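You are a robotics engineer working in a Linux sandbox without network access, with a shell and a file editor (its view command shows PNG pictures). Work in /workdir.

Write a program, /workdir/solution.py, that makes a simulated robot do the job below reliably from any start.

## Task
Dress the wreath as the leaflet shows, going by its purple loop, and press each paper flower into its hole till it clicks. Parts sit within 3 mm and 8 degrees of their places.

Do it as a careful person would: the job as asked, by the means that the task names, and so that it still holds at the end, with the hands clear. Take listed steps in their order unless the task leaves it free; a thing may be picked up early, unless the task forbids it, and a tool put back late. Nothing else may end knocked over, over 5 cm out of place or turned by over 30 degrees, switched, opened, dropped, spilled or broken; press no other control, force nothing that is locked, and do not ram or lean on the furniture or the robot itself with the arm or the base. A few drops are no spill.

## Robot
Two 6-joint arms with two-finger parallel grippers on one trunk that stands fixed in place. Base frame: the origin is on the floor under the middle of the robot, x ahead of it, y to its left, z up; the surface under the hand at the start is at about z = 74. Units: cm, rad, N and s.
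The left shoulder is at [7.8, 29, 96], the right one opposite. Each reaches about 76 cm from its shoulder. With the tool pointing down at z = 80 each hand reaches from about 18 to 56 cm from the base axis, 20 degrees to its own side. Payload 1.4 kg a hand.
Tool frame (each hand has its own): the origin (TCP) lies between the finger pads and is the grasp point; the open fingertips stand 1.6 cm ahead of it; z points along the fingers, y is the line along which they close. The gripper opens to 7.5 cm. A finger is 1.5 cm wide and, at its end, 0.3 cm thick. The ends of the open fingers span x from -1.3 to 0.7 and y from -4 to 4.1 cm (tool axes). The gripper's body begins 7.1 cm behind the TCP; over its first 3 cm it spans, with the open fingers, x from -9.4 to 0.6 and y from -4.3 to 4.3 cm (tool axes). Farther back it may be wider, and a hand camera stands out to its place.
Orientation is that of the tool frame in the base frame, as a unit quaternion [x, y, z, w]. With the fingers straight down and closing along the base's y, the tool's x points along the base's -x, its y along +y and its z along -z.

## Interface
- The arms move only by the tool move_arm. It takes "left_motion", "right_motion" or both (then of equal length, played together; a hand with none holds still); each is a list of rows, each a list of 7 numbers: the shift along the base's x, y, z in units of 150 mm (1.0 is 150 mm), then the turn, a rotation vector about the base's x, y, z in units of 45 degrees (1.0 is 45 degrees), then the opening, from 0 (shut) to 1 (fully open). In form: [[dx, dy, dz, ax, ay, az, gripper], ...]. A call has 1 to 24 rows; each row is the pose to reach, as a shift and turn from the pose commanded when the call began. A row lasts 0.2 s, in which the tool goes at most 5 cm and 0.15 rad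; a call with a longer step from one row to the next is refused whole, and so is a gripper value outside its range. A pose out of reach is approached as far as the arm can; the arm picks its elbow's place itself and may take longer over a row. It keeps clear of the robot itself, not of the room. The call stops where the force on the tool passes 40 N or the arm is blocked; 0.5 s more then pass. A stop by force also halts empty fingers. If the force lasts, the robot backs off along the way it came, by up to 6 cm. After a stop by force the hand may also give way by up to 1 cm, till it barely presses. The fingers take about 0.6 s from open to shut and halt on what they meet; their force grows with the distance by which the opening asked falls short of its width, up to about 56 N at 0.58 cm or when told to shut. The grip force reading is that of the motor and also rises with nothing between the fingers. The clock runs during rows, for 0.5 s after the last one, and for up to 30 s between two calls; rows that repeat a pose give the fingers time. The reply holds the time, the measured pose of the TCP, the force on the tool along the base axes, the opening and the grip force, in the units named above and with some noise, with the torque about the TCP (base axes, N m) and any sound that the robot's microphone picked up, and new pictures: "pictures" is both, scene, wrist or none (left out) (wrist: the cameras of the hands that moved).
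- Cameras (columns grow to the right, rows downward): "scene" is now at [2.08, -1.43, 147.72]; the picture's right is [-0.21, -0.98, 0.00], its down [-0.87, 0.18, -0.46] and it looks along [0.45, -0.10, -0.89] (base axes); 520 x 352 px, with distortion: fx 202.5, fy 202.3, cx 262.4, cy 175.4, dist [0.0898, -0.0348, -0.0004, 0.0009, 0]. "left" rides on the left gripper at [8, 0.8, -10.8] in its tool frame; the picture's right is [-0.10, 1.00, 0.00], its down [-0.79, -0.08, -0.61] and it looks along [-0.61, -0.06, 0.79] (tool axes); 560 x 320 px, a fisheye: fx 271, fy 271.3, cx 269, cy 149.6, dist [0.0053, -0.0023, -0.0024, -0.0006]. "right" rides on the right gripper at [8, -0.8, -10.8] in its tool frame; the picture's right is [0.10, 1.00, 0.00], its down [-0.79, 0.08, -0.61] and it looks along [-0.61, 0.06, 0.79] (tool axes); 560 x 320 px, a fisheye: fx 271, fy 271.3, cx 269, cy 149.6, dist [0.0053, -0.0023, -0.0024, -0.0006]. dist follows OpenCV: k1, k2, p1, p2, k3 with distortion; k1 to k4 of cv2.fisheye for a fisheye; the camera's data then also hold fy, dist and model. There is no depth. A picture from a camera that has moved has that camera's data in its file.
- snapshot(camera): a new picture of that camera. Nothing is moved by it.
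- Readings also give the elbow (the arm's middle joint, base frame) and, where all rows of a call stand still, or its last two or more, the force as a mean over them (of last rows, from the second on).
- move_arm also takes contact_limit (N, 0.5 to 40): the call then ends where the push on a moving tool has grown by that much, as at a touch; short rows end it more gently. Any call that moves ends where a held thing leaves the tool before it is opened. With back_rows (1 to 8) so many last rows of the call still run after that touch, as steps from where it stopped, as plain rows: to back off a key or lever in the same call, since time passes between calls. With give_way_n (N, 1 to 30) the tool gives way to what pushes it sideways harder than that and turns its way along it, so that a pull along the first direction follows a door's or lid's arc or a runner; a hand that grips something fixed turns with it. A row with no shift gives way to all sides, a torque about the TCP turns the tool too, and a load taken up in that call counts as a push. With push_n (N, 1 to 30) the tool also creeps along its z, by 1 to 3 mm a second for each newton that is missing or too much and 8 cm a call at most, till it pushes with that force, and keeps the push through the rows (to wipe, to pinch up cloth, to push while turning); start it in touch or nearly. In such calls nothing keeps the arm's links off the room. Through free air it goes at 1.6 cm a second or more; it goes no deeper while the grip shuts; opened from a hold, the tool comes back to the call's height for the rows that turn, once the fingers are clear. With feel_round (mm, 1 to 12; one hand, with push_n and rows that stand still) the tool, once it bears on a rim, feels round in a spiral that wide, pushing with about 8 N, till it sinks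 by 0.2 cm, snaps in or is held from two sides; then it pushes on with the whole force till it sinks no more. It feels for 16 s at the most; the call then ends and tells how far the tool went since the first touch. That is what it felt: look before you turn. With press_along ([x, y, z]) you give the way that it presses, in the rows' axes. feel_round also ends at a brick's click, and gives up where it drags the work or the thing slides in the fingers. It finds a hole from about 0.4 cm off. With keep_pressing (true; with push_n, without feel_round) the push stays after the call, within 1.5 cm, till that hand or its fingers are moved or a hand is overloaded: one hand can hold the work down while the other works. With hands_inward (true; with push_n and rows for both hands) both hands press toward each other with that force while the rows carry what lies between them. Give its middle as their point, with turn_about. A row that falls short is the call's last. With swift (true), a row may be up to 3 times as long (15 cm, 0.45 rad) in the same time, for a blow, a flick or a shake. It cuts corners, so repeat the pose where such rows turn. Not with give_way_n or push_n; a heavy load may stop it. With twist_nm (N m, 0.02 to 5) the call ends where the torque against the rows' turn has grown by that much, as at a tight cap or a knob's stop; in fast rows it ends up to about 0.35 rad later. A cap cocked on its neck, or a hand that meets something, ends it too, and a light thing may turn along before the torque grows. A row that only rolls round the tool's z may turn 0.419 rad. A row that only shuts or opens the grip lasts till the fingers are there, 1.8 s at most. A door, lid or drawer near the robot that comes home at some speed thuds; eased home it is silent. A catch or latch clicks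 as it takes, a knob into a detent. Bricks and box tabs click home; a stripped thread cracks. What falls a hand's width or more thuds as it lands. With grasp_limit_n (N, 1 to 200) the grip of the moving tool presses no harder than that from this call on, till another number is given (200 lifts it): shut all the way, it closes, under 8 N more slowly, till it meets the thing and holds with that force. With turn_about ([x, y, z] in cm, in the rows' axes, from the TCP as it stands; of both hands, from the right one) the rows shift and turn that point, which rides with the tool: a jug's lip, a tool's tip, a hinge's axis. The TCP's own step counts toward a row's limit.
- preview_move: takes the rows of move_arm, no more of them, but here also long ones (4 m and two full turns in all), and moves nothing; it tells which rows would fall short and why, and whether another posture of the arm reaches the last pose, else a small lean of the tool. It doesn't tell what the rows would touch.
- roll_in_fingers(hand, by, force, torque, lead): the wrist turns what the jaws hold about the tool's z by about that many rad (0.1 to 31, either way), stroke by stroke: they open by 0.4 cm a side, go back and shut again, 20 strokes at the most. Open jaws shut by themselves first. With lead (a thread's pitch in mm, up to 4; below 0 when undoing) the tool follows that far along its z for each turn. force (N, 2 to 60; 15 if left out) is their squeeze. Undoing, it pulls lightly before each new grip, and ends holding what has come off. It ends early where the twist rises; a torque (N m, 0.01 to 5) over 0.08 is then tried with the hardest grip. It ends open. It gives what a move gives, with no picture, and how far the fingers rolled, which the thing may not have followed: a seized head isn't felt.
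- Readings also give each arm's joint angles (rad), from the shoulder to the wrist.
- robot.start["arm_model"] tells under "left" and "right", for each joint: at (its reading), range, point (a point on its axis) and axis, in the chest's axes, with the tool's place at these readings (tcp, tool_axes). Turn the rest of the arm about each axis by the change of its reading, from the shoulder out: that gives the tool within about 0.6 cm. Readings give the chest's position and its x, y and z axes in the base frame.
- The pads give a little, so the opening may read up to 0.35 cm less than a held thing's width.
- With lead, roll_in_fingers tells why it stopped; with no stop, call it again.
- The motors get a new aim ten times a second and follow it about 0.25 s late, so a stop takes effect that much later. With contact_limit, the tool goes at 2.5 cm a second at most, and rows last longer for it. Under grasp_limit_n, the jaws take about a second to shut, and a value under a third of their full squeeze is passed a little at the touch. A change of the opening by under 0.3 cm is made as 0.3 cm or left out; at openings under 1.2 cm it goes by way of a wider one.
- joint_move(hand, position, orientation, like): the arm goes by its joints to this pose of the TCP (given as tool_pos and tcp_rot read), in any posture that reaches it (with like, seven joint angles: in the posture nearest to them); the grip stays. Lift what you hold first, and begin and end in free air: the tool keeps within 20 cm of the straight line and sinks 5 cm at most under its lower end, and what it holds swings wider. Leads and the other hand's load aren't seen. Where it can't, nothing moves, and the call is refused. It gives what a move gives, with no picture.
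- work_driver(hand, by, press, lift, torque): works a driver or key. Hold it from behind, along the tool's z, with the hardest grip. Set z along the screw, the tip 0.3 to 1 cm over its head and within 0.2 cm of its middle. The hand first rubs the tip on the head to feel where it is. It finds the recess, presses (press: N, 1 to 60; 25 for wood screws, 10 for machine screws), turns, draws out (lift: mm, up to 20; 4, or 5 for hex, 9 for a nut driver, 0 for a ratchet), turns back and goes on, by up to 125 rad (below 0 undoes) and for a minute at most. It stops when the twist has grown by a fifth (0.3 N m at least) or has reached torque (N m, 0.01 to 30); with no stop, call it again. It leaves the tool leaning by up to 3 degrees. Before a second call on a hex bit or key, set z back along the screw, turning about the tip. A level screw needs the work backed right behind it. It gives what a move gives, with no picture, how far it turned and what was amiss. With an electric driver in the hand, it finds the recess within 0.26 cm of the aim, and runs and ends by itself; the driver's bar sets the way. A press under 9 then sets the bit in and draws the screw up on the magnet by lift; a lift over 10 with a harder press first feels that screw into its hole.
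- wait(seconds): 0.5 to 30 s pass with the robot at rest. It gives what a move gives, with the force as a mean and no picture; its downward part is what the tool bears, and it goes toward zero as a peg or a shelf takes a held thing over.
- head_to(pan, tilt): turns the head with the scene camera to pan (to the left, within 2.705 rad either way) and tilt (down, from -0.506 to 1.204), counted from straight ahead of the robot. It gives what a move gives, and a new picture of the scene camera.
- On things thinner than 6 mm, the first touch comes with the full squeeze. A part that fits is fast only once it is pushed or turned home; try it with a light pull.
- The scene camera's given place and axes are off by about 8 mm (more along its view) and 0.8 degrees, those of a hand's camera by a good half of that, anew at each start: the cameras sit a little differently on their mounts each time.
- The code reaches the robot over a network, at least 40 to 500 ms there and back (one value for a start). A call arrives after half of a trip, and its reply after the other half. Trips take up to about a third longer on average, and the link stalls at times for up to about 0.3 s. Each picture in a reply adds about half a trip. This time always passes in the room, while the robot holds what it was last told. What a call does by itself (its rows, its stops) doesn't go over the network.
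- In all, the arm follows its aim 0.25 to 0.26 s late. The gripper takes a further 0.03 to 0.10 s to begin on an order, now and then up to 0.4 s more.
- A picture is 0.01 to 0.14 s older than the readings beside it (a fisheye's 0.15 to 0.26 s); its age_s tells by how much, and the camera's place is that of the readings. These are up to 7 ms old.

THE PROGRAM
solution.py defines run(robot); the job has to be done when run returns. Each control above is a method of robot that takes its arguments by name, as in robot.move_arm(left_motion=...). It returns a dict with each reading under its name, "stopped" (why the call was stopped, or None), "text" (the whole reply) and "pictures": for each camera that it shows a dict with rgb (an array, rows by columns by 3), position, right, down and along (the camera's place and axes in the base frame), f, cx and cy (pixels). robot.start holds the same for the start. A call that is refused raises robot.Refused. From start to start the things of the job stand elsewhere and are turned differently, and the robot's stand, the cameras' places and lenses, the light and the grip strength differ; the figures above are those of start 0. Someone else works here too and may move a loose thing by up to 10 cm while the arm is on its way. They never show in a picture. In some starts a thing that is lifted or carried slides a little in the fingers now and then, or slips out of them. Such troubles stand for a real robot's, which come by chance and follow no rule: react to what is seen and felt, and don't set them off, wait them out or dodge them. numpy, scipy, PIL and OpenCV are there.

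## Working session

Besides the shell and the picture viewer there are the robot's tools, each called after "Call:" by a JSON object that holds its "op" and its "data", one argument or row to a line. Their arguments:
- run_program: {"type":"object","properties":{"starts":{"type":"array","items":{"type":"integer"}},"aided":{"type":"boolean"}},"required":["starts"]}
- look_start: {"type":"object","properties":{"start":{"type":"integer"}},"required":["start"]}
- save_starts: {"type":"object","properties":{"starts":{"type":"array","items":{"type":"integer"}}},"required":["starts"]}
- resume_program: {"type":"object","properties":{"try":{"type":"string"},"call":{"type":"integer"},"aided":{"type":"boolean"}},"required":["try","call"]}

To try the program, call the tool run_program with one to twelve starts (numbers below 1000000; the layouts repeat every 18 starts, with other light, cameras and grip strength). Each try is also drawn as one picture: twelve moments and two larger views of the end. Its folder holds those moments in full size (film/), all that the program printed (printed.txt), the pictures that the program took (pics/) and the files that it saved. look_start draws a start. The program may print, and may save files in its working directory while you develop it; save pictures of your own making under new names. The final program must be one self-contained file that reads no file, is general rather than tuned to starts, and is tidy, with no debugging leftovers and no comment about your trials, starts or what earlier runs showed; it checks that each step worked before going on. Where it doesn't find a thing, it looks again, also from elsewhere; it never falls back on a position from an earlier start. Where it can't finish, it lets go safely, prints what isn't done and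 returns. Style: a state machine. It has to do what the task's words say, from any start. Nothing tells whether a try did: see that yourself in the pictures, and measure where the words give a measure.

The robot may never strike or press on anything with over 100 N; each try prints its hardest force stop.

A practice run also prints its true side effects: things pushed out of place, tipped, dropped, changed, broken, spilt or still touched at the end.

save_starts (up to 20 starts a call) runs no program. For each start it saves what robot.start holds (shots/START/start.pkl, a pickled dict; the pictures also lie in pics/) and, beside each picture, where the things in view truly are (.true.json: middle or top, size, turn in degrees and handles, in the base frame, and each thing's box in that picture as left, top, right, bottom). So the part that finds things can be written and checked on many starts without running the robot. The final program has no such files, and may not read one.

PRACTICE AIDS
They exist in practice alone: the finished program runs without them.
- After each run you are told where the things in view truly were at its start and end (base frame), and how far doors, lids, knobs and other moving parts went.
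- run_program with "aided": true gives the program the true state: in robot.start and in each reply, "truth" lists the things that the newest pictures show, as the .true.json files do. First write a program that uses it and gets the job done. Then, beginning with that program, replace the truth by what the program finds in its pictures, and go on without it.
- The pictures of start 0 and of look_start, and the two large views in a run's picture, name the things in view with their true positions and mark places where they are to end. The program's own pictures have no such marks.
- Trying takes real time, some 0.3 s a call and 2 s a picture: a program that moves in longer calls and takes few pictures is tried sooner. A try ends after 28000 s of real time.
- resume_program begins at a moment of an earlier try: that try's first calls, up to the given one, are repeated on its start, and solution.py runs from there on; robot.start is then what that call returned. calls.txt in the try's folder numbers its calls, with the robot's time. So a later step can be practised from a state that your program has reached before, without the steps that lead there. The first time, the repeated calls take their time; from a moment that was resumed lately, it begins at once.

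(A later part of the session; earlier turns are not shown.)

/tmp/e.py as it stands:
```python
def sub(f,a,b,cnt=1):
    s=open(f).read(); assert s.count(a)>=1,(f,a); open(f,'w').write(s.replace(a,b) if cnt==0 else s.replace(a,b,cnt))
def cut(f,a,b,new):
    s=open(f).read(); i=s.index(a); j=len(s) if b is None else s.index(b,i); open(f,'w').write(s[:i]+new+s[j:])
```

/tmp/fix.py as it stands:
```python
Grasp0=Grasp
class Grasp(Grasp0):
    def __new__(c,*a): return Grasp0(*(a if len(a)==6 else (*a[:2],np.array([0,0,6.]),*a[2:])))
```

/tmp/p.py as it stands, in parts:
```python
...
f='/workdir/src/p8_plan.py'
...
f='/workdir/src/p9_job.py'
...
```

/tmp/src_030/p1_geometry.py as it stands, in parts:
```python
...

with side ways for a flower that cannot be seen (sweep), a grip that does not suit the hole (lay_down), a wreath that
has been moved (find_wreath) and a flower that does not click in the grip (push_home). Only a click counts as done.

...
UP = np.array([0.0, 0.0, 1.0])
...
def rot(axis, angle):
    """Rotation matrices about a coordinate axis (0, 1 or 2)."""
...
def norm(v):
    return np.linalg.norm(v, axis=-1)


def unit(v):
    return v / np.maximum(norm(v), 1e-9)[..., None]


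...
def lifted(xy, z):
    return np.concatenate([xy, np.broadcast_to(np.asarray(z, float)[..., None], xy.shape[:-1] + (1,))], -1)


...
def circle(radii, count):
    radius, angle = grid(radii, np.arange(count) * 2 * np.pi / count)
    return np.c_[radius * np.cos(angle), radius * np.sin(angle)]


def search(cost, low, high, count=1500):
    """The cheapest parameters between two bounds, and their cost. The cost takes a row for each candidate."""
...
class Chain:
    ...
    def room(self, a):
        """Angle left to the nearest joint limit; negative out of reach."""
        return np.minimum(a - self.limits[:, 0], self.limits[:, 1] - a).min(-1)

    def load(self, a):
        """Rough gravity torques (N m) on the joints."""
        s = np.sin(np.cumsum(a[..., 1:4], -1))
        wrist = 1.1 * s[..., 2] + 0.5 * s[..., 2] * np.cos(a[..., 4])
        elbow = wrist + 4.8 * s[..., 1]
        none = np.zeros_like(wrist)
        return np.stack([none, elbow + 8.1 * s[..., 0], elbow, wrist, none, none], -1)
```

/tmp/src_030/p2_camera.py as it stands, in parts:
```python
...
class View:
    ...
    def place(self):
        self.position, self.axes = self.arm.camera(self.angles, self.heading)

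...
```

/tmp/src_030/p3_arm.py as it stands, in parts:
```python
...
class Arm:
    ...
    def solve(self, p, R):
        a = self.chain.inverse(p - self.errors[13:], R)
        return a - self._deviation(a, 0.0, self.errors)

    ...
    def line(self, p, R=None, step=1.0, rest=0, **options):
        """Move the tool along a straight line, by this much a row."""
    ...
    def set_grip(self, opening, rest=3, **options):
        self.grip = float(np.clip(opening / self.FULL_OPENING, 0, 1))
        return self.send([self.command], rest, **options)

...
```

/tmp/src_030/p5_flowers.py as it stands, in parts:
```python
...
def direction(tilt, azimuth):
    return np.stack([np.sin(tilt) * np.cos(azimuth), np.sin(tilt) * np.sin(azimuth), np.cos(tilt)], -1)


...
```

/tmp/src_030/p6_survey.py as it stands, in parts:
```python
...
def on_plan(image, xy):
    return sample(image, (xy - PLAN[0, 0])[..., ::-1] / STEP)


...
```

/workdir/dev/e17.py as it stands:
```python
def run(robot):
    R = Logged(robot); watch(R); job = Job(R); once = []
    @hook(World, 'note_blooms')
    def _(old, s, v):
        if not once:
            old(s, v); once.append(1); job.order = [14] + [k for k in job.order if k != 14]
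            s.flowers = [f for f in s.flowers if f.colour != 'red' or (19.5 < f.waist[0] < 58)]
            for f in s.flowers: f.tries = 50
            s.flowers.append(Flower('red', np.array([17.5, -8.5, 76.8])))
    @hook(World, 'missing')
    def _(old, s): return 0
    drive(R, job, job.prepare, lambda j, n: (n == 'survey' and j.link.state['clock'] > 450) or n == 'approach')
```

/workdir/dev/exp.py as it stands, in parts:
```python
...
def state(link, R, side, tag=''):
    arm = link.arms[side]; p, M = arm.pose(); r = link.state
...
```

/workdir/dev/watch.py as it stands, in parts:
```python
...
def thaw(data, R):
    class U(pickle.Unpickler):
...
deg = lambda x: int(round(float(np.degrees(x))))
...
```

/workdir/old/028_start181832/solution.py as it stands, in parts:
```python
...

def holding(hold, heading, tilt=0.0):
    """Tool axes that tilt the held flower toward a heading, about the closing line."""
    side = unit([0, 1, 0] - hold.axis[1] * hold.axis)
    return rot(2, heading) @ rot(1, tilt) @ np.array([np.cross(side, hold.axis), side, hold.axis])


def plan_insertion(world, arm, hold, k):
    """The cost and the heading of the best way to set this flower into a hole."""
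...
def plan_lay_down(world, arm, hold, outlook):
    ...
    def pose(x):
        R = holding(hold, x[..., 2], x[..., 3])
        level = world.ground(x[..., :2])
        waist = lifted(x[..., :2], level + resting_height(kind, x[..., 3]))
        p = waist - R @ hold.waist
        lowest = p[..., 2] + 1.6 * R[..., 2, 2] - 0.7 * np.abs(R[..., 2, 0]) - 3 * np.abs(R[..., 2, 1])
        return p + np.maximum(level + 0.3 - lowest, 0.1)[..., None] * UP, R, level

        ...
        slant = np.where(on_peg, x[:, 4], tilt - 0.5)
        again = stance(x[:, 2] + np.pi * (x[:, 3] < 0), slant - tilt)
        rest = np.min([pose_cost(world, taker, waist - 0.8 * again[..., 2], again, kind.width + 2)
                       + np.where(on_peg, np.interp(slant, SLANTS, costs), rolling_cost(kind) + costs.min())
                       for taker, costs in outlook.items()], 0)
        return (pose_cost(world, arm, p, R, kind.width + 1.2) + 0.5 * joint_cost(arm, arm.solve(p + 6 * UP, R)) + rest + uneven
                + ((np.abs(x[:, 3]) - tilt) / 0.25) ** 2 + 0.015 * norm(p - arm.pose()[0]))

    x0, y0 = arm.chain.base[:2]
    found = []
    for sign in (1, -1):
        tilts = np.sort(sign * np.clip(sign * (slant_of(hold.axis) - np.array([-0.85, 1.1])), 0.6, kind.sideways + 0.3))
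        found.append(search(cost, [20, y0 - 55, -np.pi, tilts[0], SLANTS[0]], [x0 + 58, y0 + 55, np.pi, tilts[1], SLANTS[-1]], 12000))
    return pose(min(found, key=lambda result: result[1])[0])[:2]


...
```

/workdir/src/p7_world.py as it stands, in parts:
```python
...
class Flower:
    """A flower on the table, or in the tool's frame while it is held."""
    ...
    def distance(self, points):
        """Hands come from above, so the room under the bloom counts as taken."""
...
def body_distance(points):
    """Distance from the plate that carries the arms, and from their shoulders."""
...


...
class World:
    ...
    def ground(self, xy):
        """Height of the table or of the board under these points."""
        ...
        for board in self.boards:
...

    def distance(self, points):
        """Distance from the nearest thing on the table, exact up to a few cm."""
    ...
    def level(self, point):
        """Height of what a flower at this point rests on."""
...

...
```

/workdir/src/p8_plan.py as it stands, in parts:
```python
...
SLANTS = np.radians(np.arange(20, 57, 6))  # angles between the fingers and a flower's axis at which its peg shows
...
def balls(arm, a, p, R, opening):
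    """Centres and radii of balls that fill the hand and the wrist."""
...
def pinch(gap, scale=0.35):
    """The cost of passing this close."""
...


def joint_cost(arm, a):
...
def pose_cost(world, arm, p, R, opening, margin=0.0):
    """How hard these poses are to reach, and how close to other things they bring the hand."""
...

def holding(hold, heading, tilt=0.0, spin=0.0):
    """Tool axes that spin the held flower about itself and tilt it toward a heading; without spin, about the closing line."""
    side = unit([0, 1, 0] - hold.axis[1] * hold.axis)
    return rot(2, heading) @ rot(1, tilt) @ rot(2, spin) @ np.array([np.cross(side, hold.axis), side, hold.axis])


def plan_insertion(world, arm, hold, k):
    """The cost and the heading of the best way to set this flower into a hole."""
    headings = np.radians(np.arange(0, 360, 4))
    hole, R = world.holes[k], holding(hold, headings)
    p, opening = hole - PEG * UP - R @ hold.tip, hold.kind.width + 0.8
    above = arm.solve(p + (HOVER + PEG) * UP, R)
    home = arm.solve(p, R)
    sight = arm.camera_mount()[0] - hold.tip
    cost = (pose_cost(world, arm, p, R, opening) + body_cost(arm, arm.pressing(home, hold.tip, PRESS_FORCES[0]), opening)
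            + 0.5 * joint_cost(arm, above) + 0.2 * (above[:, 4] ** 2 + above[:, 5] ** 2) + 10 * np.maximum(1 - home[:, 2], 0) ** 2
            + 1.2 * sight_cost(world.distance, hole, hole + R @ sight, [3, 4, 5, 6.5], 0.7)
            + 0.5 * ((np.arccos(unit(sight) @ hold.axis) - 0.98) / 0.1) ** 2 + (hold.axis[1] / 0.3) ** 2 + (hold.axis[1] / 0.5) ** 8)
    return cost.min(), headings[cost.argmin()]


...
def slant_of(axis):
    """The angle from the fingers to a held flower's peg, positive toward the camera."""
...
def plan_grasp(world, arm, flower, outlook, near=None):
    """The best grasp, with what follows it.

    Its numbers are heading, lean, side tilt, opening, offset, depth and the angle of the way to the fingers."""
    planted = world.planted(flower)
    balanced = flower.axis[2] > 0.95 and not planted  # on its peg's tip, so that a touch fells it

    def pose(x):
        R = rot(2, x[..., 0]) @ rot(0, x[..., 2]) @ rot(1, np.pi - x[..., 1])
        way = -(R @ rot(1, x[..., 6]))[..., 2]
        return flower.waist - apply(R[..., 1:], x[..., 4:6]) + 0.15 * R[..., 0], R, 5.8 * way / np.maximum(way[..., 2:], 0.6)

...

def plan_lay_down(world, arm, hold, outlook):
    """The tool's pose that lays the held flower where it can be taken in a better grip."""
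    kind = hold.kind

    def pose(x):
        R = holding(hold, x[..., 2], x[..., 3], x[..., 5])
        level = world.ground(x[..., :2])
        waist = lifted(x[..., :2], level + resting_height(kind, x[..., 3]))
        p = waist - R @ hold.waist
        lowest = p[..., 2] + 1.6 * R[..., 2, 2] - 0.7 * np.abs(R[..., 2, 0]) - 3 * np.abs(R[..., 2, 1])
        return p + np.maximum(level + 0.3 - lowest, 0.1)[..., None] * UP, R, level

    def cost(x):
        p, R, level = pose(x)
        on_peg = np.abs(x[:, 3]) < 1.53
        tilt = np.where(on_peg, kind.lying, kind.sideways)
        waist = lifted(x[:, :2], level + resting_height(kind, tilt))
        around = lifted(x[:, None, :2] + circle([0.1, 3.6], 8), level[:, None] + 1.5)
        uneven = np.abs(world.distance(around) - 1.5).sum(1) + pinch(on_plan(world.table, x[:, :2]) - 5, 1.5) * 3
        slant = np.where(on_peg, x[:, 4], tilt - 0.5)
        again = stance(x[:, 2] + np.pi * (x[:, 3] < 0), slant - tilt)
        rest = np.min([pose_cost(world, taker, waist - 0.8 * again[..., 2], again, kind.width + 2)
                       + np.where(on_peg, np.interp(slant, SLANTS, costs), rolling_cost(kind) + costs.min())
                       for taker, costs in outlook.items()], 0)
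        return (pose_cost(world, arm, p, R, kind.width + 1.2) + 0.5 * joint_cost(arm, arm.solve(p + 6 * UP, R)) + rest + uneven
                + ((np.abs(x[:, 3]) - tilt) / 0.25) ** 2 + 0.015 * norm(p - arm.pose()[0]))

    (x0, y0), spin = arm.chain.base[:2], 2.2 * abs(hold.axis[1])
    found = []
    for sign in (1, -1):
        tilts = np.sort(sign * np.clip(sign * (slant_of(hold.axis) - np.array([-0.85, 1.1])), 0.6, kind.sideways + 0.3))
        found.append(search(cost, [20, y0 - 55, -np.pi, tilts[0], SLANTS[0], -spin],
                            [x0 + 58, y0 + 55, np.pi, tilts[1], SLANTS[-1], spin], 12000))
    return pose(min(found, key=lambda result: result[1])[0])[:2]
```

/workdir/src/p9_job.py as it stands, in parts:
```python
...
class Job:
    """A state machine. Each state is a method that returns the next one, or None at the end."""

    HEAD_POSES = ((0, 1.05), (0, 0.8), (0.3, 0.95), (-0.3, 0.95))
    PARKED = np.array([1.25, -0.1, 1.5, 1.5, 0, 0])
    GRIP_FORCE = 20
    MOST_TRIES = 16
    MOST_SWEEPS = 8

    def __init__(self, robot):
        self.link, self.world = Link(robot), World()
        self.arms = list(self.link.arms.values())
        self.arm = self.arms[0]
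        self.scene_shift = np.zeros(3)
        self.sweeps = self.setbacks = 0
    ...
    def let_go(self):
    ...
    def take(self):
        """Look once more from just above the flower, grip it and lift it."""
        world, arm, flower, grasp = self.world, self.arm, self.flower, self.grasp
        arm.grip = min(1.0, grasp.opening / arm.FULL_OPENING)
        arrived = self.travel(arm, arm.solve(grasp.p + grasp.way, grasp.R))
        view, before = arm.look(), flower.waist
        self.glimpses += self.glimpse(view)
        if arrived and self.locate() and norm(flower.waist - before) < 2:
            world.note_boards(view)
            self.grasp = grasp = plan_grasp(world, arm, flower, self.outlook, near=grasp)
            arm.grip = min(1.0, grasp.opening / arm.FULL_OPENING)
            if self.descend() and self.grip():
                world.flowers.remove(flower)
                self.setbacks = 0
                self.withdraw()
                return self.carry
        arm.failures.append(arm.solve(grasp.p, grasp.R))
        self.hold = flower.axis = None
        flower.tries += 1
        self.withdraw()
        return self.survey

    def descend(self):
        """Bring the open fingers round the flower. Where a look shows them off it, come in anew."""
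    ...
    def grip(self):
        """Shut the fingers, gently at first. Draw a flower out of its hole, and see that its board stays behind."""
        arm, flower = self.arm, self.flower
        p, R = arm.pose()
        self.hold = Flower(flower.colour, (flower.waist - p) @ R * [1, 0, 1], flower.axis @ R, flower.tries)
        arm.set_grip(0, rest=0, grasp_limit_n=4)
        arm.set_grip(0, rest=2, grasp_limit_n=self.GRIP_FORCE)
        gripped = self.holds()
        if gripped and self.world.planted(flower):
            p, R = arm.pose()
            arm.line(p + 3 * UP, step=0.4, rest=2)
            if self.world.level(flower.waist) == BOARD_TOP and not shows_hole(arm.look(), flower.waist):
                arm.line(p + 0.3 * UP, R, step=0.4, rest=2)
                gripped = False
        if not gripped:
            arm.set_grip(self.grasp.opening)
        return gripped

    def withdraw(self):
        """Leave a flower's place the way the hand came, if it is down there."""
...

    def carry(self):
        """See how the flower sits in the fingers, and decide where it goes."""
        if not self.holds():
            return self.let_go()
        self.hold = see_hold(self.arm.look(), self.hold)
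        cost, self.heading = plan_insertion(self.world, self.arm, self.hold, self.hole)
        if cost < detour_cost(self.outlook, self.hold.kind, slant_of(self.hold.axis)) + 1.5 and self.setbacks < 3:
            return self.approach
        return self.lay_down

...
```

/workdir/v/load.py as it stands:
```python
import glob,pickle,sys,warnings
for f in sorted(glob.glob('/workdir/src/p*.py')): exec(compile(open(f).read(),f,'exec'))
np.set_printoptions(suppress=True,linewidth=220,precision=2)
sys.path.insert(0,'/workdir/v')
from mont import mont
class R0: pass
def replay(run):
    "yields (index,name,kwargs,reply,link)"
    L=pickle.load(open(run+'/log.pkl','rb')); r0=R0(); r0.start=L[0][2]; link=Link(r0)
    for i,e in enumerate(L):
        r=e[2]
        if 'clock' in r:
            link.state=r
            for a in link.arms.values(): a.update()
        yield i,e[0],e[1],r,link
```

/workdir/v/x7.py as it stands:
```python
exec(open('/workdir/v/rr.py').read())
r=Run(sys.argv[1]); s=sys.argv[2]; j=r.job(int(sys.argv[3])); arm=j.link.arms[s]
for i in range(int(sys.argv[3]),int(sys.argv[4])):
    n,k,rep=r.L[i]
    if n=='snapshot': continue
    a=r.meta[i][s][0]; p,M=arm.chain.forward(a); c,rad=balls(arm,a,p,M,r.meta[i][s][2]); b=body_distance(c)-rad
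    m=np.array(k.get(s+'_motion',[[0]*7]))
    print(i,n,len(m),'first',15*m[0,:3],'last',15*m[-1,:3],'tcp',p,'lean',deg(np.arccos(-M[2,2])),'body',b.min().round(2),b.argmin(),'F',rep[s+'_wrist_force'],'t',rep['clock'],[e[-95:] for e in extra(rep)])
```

```bash
cd /workdir; for s in 157 175 16933 67; do python3 v/x7.py 031_start$s left 73 80 | cut -c1-200; done; cat > v/x12.py <<'E'
exec(open('/workdir/v/rr.py').read())
for run,call in (('028_start16933',655),('028_start16933',936),('031_start67',69)):
    fr=pickle.load(open(f'/workdir/runs/{run}/frozen.pkl','rb'))
    j=thaw([f for f in fr if f[0]==call and f[1]=='take'][0][2],None); w=j.world; f=j.flower
    print(run,call)
    for x in (19,20.5,22,23.5,25):
        f.waist[0]=x; f.axis=direction(1.1,np.radians(88))
        for arm in j.arms:
            arm.failures=[]
            g=plan_grasp(w,arm,f,j.outlook); a=arm.solve(g.p,g.R); c,r=balls(arm,a,g.p,g.R,g.opening); gap=w.distance(c)-r; b=body_distance(c)-r; ax=f.axis@g.R
            print('  ',x,arm.side,round(g.cost,1),[deg(x) for x in g.numbers[:3]],g.numbers[3:],'slant',deg(slant_of(ax)),'skew',deg(np.arcsin(ax[1])),'gap',gap.min().round(2),gap.argmin(),'body',b.min().round(2),b.argmin())
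E
python3 v/x12.py
```

```text
73 move_arm 12 first [-0.89 -0.22 -0.47] last [-2.91 -0.2  -6.31] tcp [17.54 -9.51 76.44] lean 19 body 1.14 47 F [0.6, -0.6, 2.8] t 154.5 []
75 move_arm 1 first [0. 0. 0.] last [0. 0. 0.] tcp [17.36 -9.42 76.26] lean 20 body 0.96 47 F [-2.5, 5.6, 3.8] t 158.7 []
76 move_arm 3 first [0. 0. 0.] last [0. 0. 0.] tcp [17.31 -9.45 76.29] lean 20 body 0.97 47 F [-1.0, 4.0, 3.3] t 160.0 []
77 move_arm 8 first [ 1.42 -0.87  2.38] last [ 3.26 -0.18  9.48] tcp [18.33 -9.47 79.96] lean 20 body 1.0 18 F [0.3, -0.1, -0.2] t 162.5 []
78 joint_move 1 first [0 0 0] last [0 0 0] tcp [18.33 -9.47 79.96] lean 20 body 1.03 18 F [0.0, -0.2, -0.3] t 163.5 []
79 move_arm 8 first [ 0.17 -0.86  1.72] last [-0.12 -0.53  8.72] tcp [18.26 -9.51 87.11] lean 20 body 0.82 18 F [0.4, 0.6, -3.5] t 165.8 []
73 move_arm 12 first [-0.58 -0.27 -0.57] last [-2.25  0.33 -6.36] tcp [17.44 -9.24 76.74] lean 17 body 1.07 47 F [0.5, 1.8, 2.7] t 144.7 []
75 move_arm 1 first [0. 0. 0.] last [0. 0. 0.] tcp [17.26 -9.25 76.61] lean 18 body 0.91 47 F [0.1, 2.3, 3.3] t 151.3 []
76 move_arm 3 first [0. 0. 0.] last [0. 0. 0.] tcp [17.1  -9.08 76.78] lean 19 body 0.92 7 F [1.6, 1.6, 3.8] t 152.6 []
77 move_arm 8 first [ 1.26 -0.63  2.67] last [ 2.77 -0.43  9.56] tcp [19.22 -9.17 83.61] lean 17 body 1.83 18 F [0.4, -0.4, -0.4] t 155.6 ['heard: thud, thud']
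78 joint_move 1 first [0 0 0] last [0 0 0] tcp [19.14 -9.19 83.61] lean 17 body 1.76 18 F [0.5, -1.5, 0.2] t 156.4 []
79 move_arm 8 first [ 0.23 -0.59  1.76] last [-0.04 -0.21  8.76] tcp [19.15 -9.19 90.7 ] lean 17 body 2.75 18 F [0.0, 0.0, -3.9] t 158.6 []
73 move_arm 2 first [ 0.12 -0.35  0.88] last [-0.2  -0.07  0.77] tcp [18.88 -9.06 82.32] lean 20 body 1.19 18 F [6.3, -7.3, -1.6] t 148.9 []
74 move_arm 12 first [-0.88  0.79 -1.94] last [-2.5   0.43 -7.75] tcp [17.43 -9.43 76.34] lean 20 body 1.07 47 F [0.3, -0.4, 3.1] t 152.0 []
76 move_arm 1 first [0. 0. 0.] last [0. 0. 0.] tcp [17.25 -9.56 76.32] lean 20 body 0.94 47 F [0.6, 1.3, 3.5] t 155.1 []
77 move_arm 3 first [0. 0. 0.] last [0. 0. 0.] tcp [17.21 -9.53 76.34] lean 20 body 0.95 47 F [0.3, 3.2, 4.5] t 156.4 []
78 move_arm 8 first [ 1.46 -0.88  2.51] last [ 3.14 -0.27  9.53] tcp [17.99 -9.67 79.62] lean 20 body 0.68 20 F [0.2, -0.1, -0.7] t 158.4 []
79 joint_move 1 first [0 0 0] last [0 0 0] tcp [17.91 -9.69 79.62] lean 20 body 0.67 20 F [0.6, -0.4, -0.7] t 159.4 []
73 move_arm 2 first [ 0.16 -0.31  0.82] last [-0.35 -0.49  0.9 ] tcp [18.92 -8.99 82.22] lean 20 body 1.45 0 F [7.0, -8.7, -2.6] t 165.6 []
74 move_arm 12 first [-0.82  0.64 -2.12] last [-2.43  0.35 -7.69] tcp [17.47 -9.44 76.64] lean 19 body 1.22 25 F [2.2, 0.2, 3.3] t 168.9 []
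76 move_arm 1 first [0. 0. 0.] last [0. 0. 0.] tcp [17.3  -9.73 76.58] lean 20 body 1.16 47 F [1.4, 0.2, 2.5] t 176.2 []
77 move_arm 3 first [0. 0. 0.] last [0. 0. 0.] tcp [17.27 -9.63 76.69] lean 21 body 1.11 25 F [2.9, 0.7, 5.7] t 177.7 []
78 move_arm 8 first [ 1.47 -1.1   2.68] last [ 2.92 -0.5   9.46] tcp [18.97 -9.38 83.58] lean 20 body 1.46 0 F [-0.8, -0.6, -4.0] t 180.2 []
028_start16933 655
   19 left 11.5 [-2, -29, 1] [ 7.38  0.23  0.58 -0.22] slant -28 skew 64 gap 0.33 44 body 2.2 48
   19 right 11.5 [-1, -30, 4] [ 7.5   0.35  0.56 -0.26] slant -28 skew 67 gap 0.34 44 body 2.16 48
   20.5 left 9.4 [-75, -8, -17] [ 5.24 -0.14  0.58  0.04] slant -67 skew 7 gap 0.24 1 body 1.45 25
   20.5 right 9.5 [-65, -18, -18] [ 5.73 -0.16  0.78 -0.07] slant -72 skew 14 gap 0.28 1 body 1.61 25
   22 left 7.6 [-81, -9, -11] [ 6.23 -0.07  0.57 -0.19] slant -70 skew 5 gap 0.45 1 body 2.02 29
   22 right 5.0 [60, -20, -8] [6.33 0.36 0.61 0.13] slant 38 skew 20 gap 0.35 42 body 1.66 49
   23.5 left 5.1 [57, -19, -13] [ 5.89 -0.25  0.75 -0.41] slant 35 skew 20 gap 0.09 43 body 1.29 49
   23.5 right 4.0 [62, -19, -8] [ 7.27  0.07  0.74 -0.25] slant 39 skew 19 gap 0.25 43 body 2.37 49
   25 left 6.7 [-89, -9, -1] [ 6.89  0.03  0.5  -0.18] slant -72 skew 2 gap 0.92 1 body 3.44 42
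   25 right 4.0 [79, -19, -9] [ 6.98  0.31  0.72 -0.19] slant 43 skew 4 gap 0.33 43 body 3.3 15
028_start16933 936
   19 left 15.1 [-2, -28, 0] [ 7.44  0.2   0.47 -0.01] slant -28 skew 63 gap 0.32 44 body 1.95 48
   19 right 15.3 [-1, -28, -2] [6.73 0.11 0.62 0.04] slant -26 skew 61 gap 0.26 44 body 2.11 49
   20.5 left 12.8 [-71, -9, -15] [ 5.31 -0.16  0.64  0.1 ] slant -67 skew 11 gap 0.28 1 body 1.45 25
   20.5 right 12.8 [-67, -19, -18] [ 5.43 -0.14  0.74 -0.25] slant -75 skew 13 gap 0.24 1 body 1.72 25
   22 left 9.0 [54, -21, -16] [7.48 0.59 0.96 0.34] slant 31 skew 20 gap 0.44 1 body 1.3 49
   22 right 11.0 [-79, -18, -9] [ 6.07 -0.11  0.56 -0.19] slant -79 skew 7 gap 0.46 1 body 2.15 29
   23.5 left 10.3 [-88, -5, -4] [ 7.06 -0.14  0.55 -0.17] slant -68 skew 1 gap 0.68 1 body 2.5 33
   23.5 right 10.3 [90, 16, 5] [6.76 0.05 0.56 0.12] slant 79 skew 1 gap 0.5 18 body 2.63 15
   25 left 10.1 [-89, -5, -1] [7.4  0.01 0.56 0.17] slant -68 skew 2 gap 0.91 1 body 3.31 33
   25 right 10.1 [87, 16, 1] [6.56 0.   0.47 0.15] slant 79 skew 1 gap 0.73 18 body 3.49 38
031_start67 69
   19 left 13.9 [-78, -5, -30] [ 4.73 -0.18  0.96 -0.03] slant -65 skew -2 gap 0.01 1 body 1.01 25
   19 right 13.7 [-2, -15, -4] [7.17 0.09 0.67 0.07] slant -14 skew 59 gap 0.58 19 body 1.08 49
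   20.5 left 9.5 [-80, -6, -19] [ 5.41 -0.09  0.86 -0.06] slant -66 skew 2 gap 0.3 1 body 1.42 25
   20.5 right 6.5 [68, -26, 7] [ 5.37  0.26  0.97 -0.3 ] slant 38 skew 20 gap 0.5 1 body 1.52 7
   22 left 7.8 [-88, 1, -10] [ 6.49 -0.21  0.76  0.1 ] slant -61 skew -1 gap 0.53 0 body 1.87 29
   22 right 2.8 [68, -24, 1] [ 5.69  0.11  0.38 -0.31] slant 38 skew 18 gap 0.55 31 body 2.11 38
   23.5 left 4.3 [58, -23, -12] [ 6.66 -0.49  0.86 -0.08] slant 32 skew 20 gap 0.41 1 body 1.79 49
   23.5 right 1.6 [73, -24, -3] [ 6.37 -0.01  0.6  -0.31] slant 38 skew 12 gap 0.54 28 body 2.75 38
   25 left 2.9 [58, -24, -11] [ 6.82  0.1   0.66 -0.1 ] slant 32 skew 20 gap 0.41 1 body 3.36 49
   25 right 1.5 [74, -23, -7] [ 6.79  0.03  0.6  -0.2 ] slant 38 skew 10 gap 0.47 27 body 3.74 15
```

```bash
cd /workdir; diff /tmp/src_028/p8_plan.py src/p8_plan.py | grep -n -B3 -A3 spin | head -60; cat > /tmp/p.py <<'E'
exec(open('/tmp/e.py').read())
f='/workdir/src/p8_plan.py'
cut(f,'def holding(','def plan_insertion(','''def holding(hold, heading, tilt=0.0):
    """Tool axes that tilt the held flower toward a heading, about the fingers' closing line."""
    side = unit([0, 1, 0] - hold.axis[1] * hold.axis)
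    return rot(2, heading) @ rot(1, tilt) @ np.array([np.cross(side, hold.axis), side, hold.axis])


''')
sub(f,"R = holding(hold, x[..., 2], x[..., 3], x[..., 5])","R = holding(hold, x[..., 2], x[..., 3])")
sub(f,"    (x0, y0), spin = arm.chain.base[:2], 2.2 * abs(hold.axis[1])\n","    x0, y0 = arm.chain.base[:2]\n")
sub(f,'''        found.append(search(cost, [20, y0 - 55, -np.pi, tilts[0], SLANTS[0], -spin],
                            [x0 + 58, y0 + 55, np.pi, tilts[1], SLANTS[-1], spin], 12000))
''','''        found.append(search(cost, [20, y0 - 55, -np.pi, tilts[0], SLANTS[0]], [x0 + 58, y0 + 55, np.pi, tilts[1], SLANTS[-1]], 12000))
''')
sub(f,'''        around = lifted(x[:, None, :2] + circle([0.1, 3.6], 8), level[:, None] + 1.5)
        uneven = np.abs(world.distance(around) - 1.5).sum(1) + pinch(on_plan(world.table, x[:, :2]) - 5, 1.5) * 3
''','')
sub(f,'''joint_cost(arm, arm.solve(p + 6 * UP, R)) + rest + uneven
                + ((np.abs(x[:, 3]) - tilt) / 0.25) ** 2''','''joint_cost(arm, arm.solve(p + 6 * UP, R)) + rest
                + place_cost(world, x[:, :2]) + ((np.abs(x[:, 3]) - tilt) / 0.25) ** 2''')
sub(f,'''def plan_lay_down(''','''def place_cost(world, xy):
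    """How bad these places are for a flower to lie in: near other things, or near an edge."""
    around = lifted(xy[:, None] + circle([0.1, 3.6], 8), world.ground(xy)[:, None] + 1.5)
    return np.abs(world.distance(around) - 1.5).sum(1) + 3 * pinch(on_plan(world.table, xy) - 5, 1.5)


def plan_drag(world, arm):
    """The tool's pose after it has slid a flower along the table to where there is more room."""
    p, R = arm.pose()

    def pose(x):
        return p + lifted(x[..., :2], 0.3), rot(2, x[..., 2]) @ R @ rot(1, x[..., 3])

    def cost(x):
        worst = np.max([pose_cost(world, arm, *pose(share * x), arm.opening + 1.5) for share in (0.4, 0.7, 1)], 0)
        return 3 * worst + place_cost(world, p[:2] + x[:, :2]) + 0.05 * norm(x[:, :2]) ** 2 + norm(x[:, 2:]) ** 2

    reach = np.array([5, 5, 0.4, 0.2])
    return pose(search(cost, -reach, reach)[0])


def plan_lay_down(''')
sub(f,'''    """The best grasp, with what follows it.

    Its numbers are''','''    """The best grasp, with what follows it. One along a lying flower only serves to drag it.

    Its numbers are''')
f='/workdir/src/p9_job.py'
sub(f,'''            if self.descend() and self.grip():
                world.flowers.remove(flower)
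                self.setbacks = 0
                self.withdraw()
                return self.carry
''','''            lengthwise = abs(flower.axis @ grasp.R[:, 1]) > 0.7
            if self.descend() and (lengthwise or self.grip()):
                world.flowers.remove(flower)
                self.setbacks = 0
                if lengthwise:
                    return self.drag
                self.withdraw()
                return self.carry
''')
sub(f,'''    def carry(self):''','''    def drag(self):
        """Slide a flower out of a tight place. A grip along it is too unsure to lift it."""
        world, arm, flower = self.world, self.arm, self.flower
        arm.set_grip(0, rest=0, grasp_limit_n=self.GENTLE_FORCE)
        start, _ = arm.pose()
        arm.line(*plan_drag(world, arm), step=0.5, rest=2)
        self.flower = Flower(flower.colour, flower.waist + arm.pose()[0] - start, tries=flower.tries + 1)
        world.flowers.append(self.flower)
        return self.let_go()

    def carry(self):''')
sub(f,"arm.set_grip(0, rest=0, grasp_limit_n=4)","arm.set_grip(0, rest=0, grasp_limit_n=self.GENTLE_FORCE)")
sub(f,"    GRIP_FORCE = 20\n","    GENTLE_FORCE, GRIP_FORCE = 4, 20\n")
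f='/workdir/src/p1_geometry.py'
sub(f,'''with side ways for a flower that cannot be seen (sweep), a grip that does not suit the hole (lay_down), a wreath that
has been moved (find_wreath) and a flower that does not click in the grip (push_home). Only a click counts as done.''',
'''with side ways for a flower that cannot be seen (sweep) or lies in a tight place (drag), a grip that does not suit the
hole (lay_down), a wreath that has been moved (find_wreath) and a flower that does not click in the grip (push_home).
Only a click counts as done.''')
E
python3 /tmp/p.py; diff /tmp/src_028/p8_plan.py src/p8_plan.py | grep -A12 -B2 'tilts\[0\]'; cat > v/x13.py <<'E'
exec(open('/workdir/v/rr.py').read())
for run,call in (('028_start16933',655),('028_start16933',936),('031_start67',69)):
    fr=pickle.load(open(f'/workdir/runs/{run}/frozen.pkl','rb'))
    j=thaw([f for f in fr if f[0]==call and f[1]=='take'][0][2],None); w=j.world; f=j.flower
    print(run,call, [on_plan(w.table,np.array([[x,-9.]]))[0].round(1) for x in range(16,28)])
    for arm in j.arms:
        arm.failures=[]; g=plan_grasp(w,arm,f,j.outlook); arm.angles=arm.solve(g.p,g.R); arm.link.state[arm.side+'_opening']=3.5
        w.flowers.remove(f); p,R=plan_drag(w,arm); 
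        c,r=balls(arm,arm.solve(p,R),p,R,5.); gap=w.distance(c)-r; b=body_distance(c)-r
        print('  ',arm.side,g.cost.round(1),p-g.p,np.degrees(Rotation.from_matrix(R@g.R.T).as_rotvec()),'gap',gap.min().round(2),gap.argmin(),'body',b.min().round(2),b.argmin()); w.flowers.append(f)
E
python3 v/x13.py
```

```text
32-< def holding(hold, heading, tilt=0.0):
33-<     """Tool axes that tilt the held flower toward a heading, about the closing line."""
34----
35:> def holding(hold, heading, tilt=0.0, spin=0.0):
36:>     """Tool axes that spin the held flower about itself and tilt it toward a heading; without spin, about the closing line."""
37-133c140
38-<     return rot(2, heading) @ rot(1, tilt) @ np.array([np.cross(side, hold.axis), side, hold.axis])
39----
40:>     return rot(2, heading) @ rot(1, tilt) @ rot(2, spin) @ np.array([np.cross(side, hold.axis), side, hold.axis])
41-146,147c153,154
42-<             + 1.2 * sight_cost(world, hole, hole + R @ sight, [3, 4, 5, 6.5], 0.7)
43-<             + 0.5 * ((np.arccos(unit(sight) @ hold.axis) - 0.98) / 0.1) ** 2 + (hold.axis[1] / 0.3) ** 2)
--
66-253c263
67-<     x0, y0 = arm.chain.base[:2]
68----
69:>     (x0, y0), spin = arm.chain.base[:2], 2.2 * abs(hold.axis[1])
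70-257c267,268
71-<         found.append(search(cost, [20, y0 - 55, -np.pi, tilts[0], SLANTS[0]], [x0 + 58, y0 + 55, np.pi, tilts[1], SLANTS[-1]], 12000))
72----
73:>         found.append(search(cost, [20, y0 - 55, -np.pi, tilts[0], SLANTS[0], -spin],
74:>                             [x0 + 58, y0 + 55, np.pi, tilts[1], SLANTS[-1], spin], 12000))
028_start16933 655 [np.float32(0.0), np.float32(1.0), np.float32(1.9), np.float32(2.9), np.float32(3.8), np.float32(4.8), np.float32(5.7), np.float32(6.7), np.float32(7.6), np.float32(8.6), np.float32(9.6), np.float32(10.5)]
   left 14.2 [ 5.05 -0.25  0.29] [-0.04 -1.16 -6.71] gap 0.5 44 body 3.44 48
   right 15.2 [ 4.95 -0.23  0.28] [-0.89 -8.38 -3.36] gap 1.03 44 body 2.4 48
028_start16933 936 [np.float32(0.0), np.float32(1.0), np.float32(1.9), np.float32(2.9), np.float32(3.8), np.float32(4.8), np.float32(5.7), np.float32(6.7), np.float32(7.6), np.float32(8.6), np.float32(9.6), np.float32(10.5)]
   left 19.0 [ 5.   -0.43  0.28] [-0.26 -7.6  -9.04] gap 0.77 44 body 2.58 48
   right 21.7 [ 4.94 -0.44  0.3 ] [  0.19 -10.86   3.91] gap 0.65 44 body 2.1 49
031_start67 69 [np.float32(0.5), np.float32(1.4), np.float32(2.4), np.float32(3.3), np.float32(4.3), np.float32(5.3), np.float32(6.2), np.float32(7.2), np.float32(8.1), np.float32(9.1), np.float32(10.0), np.float32(11.0)]
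   left 15.1 [4.79 1.76 0.26] [ 0.34 -0.91 22.93] gap 0.58 10 body 2.16 49
   right 16.0 [4.95 0.28 0.28] [ -2.88 -11.19 -21.45] gap 0.49 43 body 1.01 48
```

```bash
cd /workdir; sed -i 's/+ norm(x\[:, 2:\]) \*\* 2/+ 4 * norm(x[:, 2:]) ** 2/' src/p8_plan.py; grep -n 'norm(x\[:, 2:\])' src/p8_plan.py; mkdir -p old; dev/mk.sh dev/e17.py; python3 v/unused.py
```

```text
251:        return 3 * worst + place_cost(world, p[:2] + x[:, :2]) + 0.05 * norm(x[:, :2]) ** 2 + 4 * norm(x[:, 2:]) ** 2
unused ['__init__', '_']
1952 lines; longest 140 6
```

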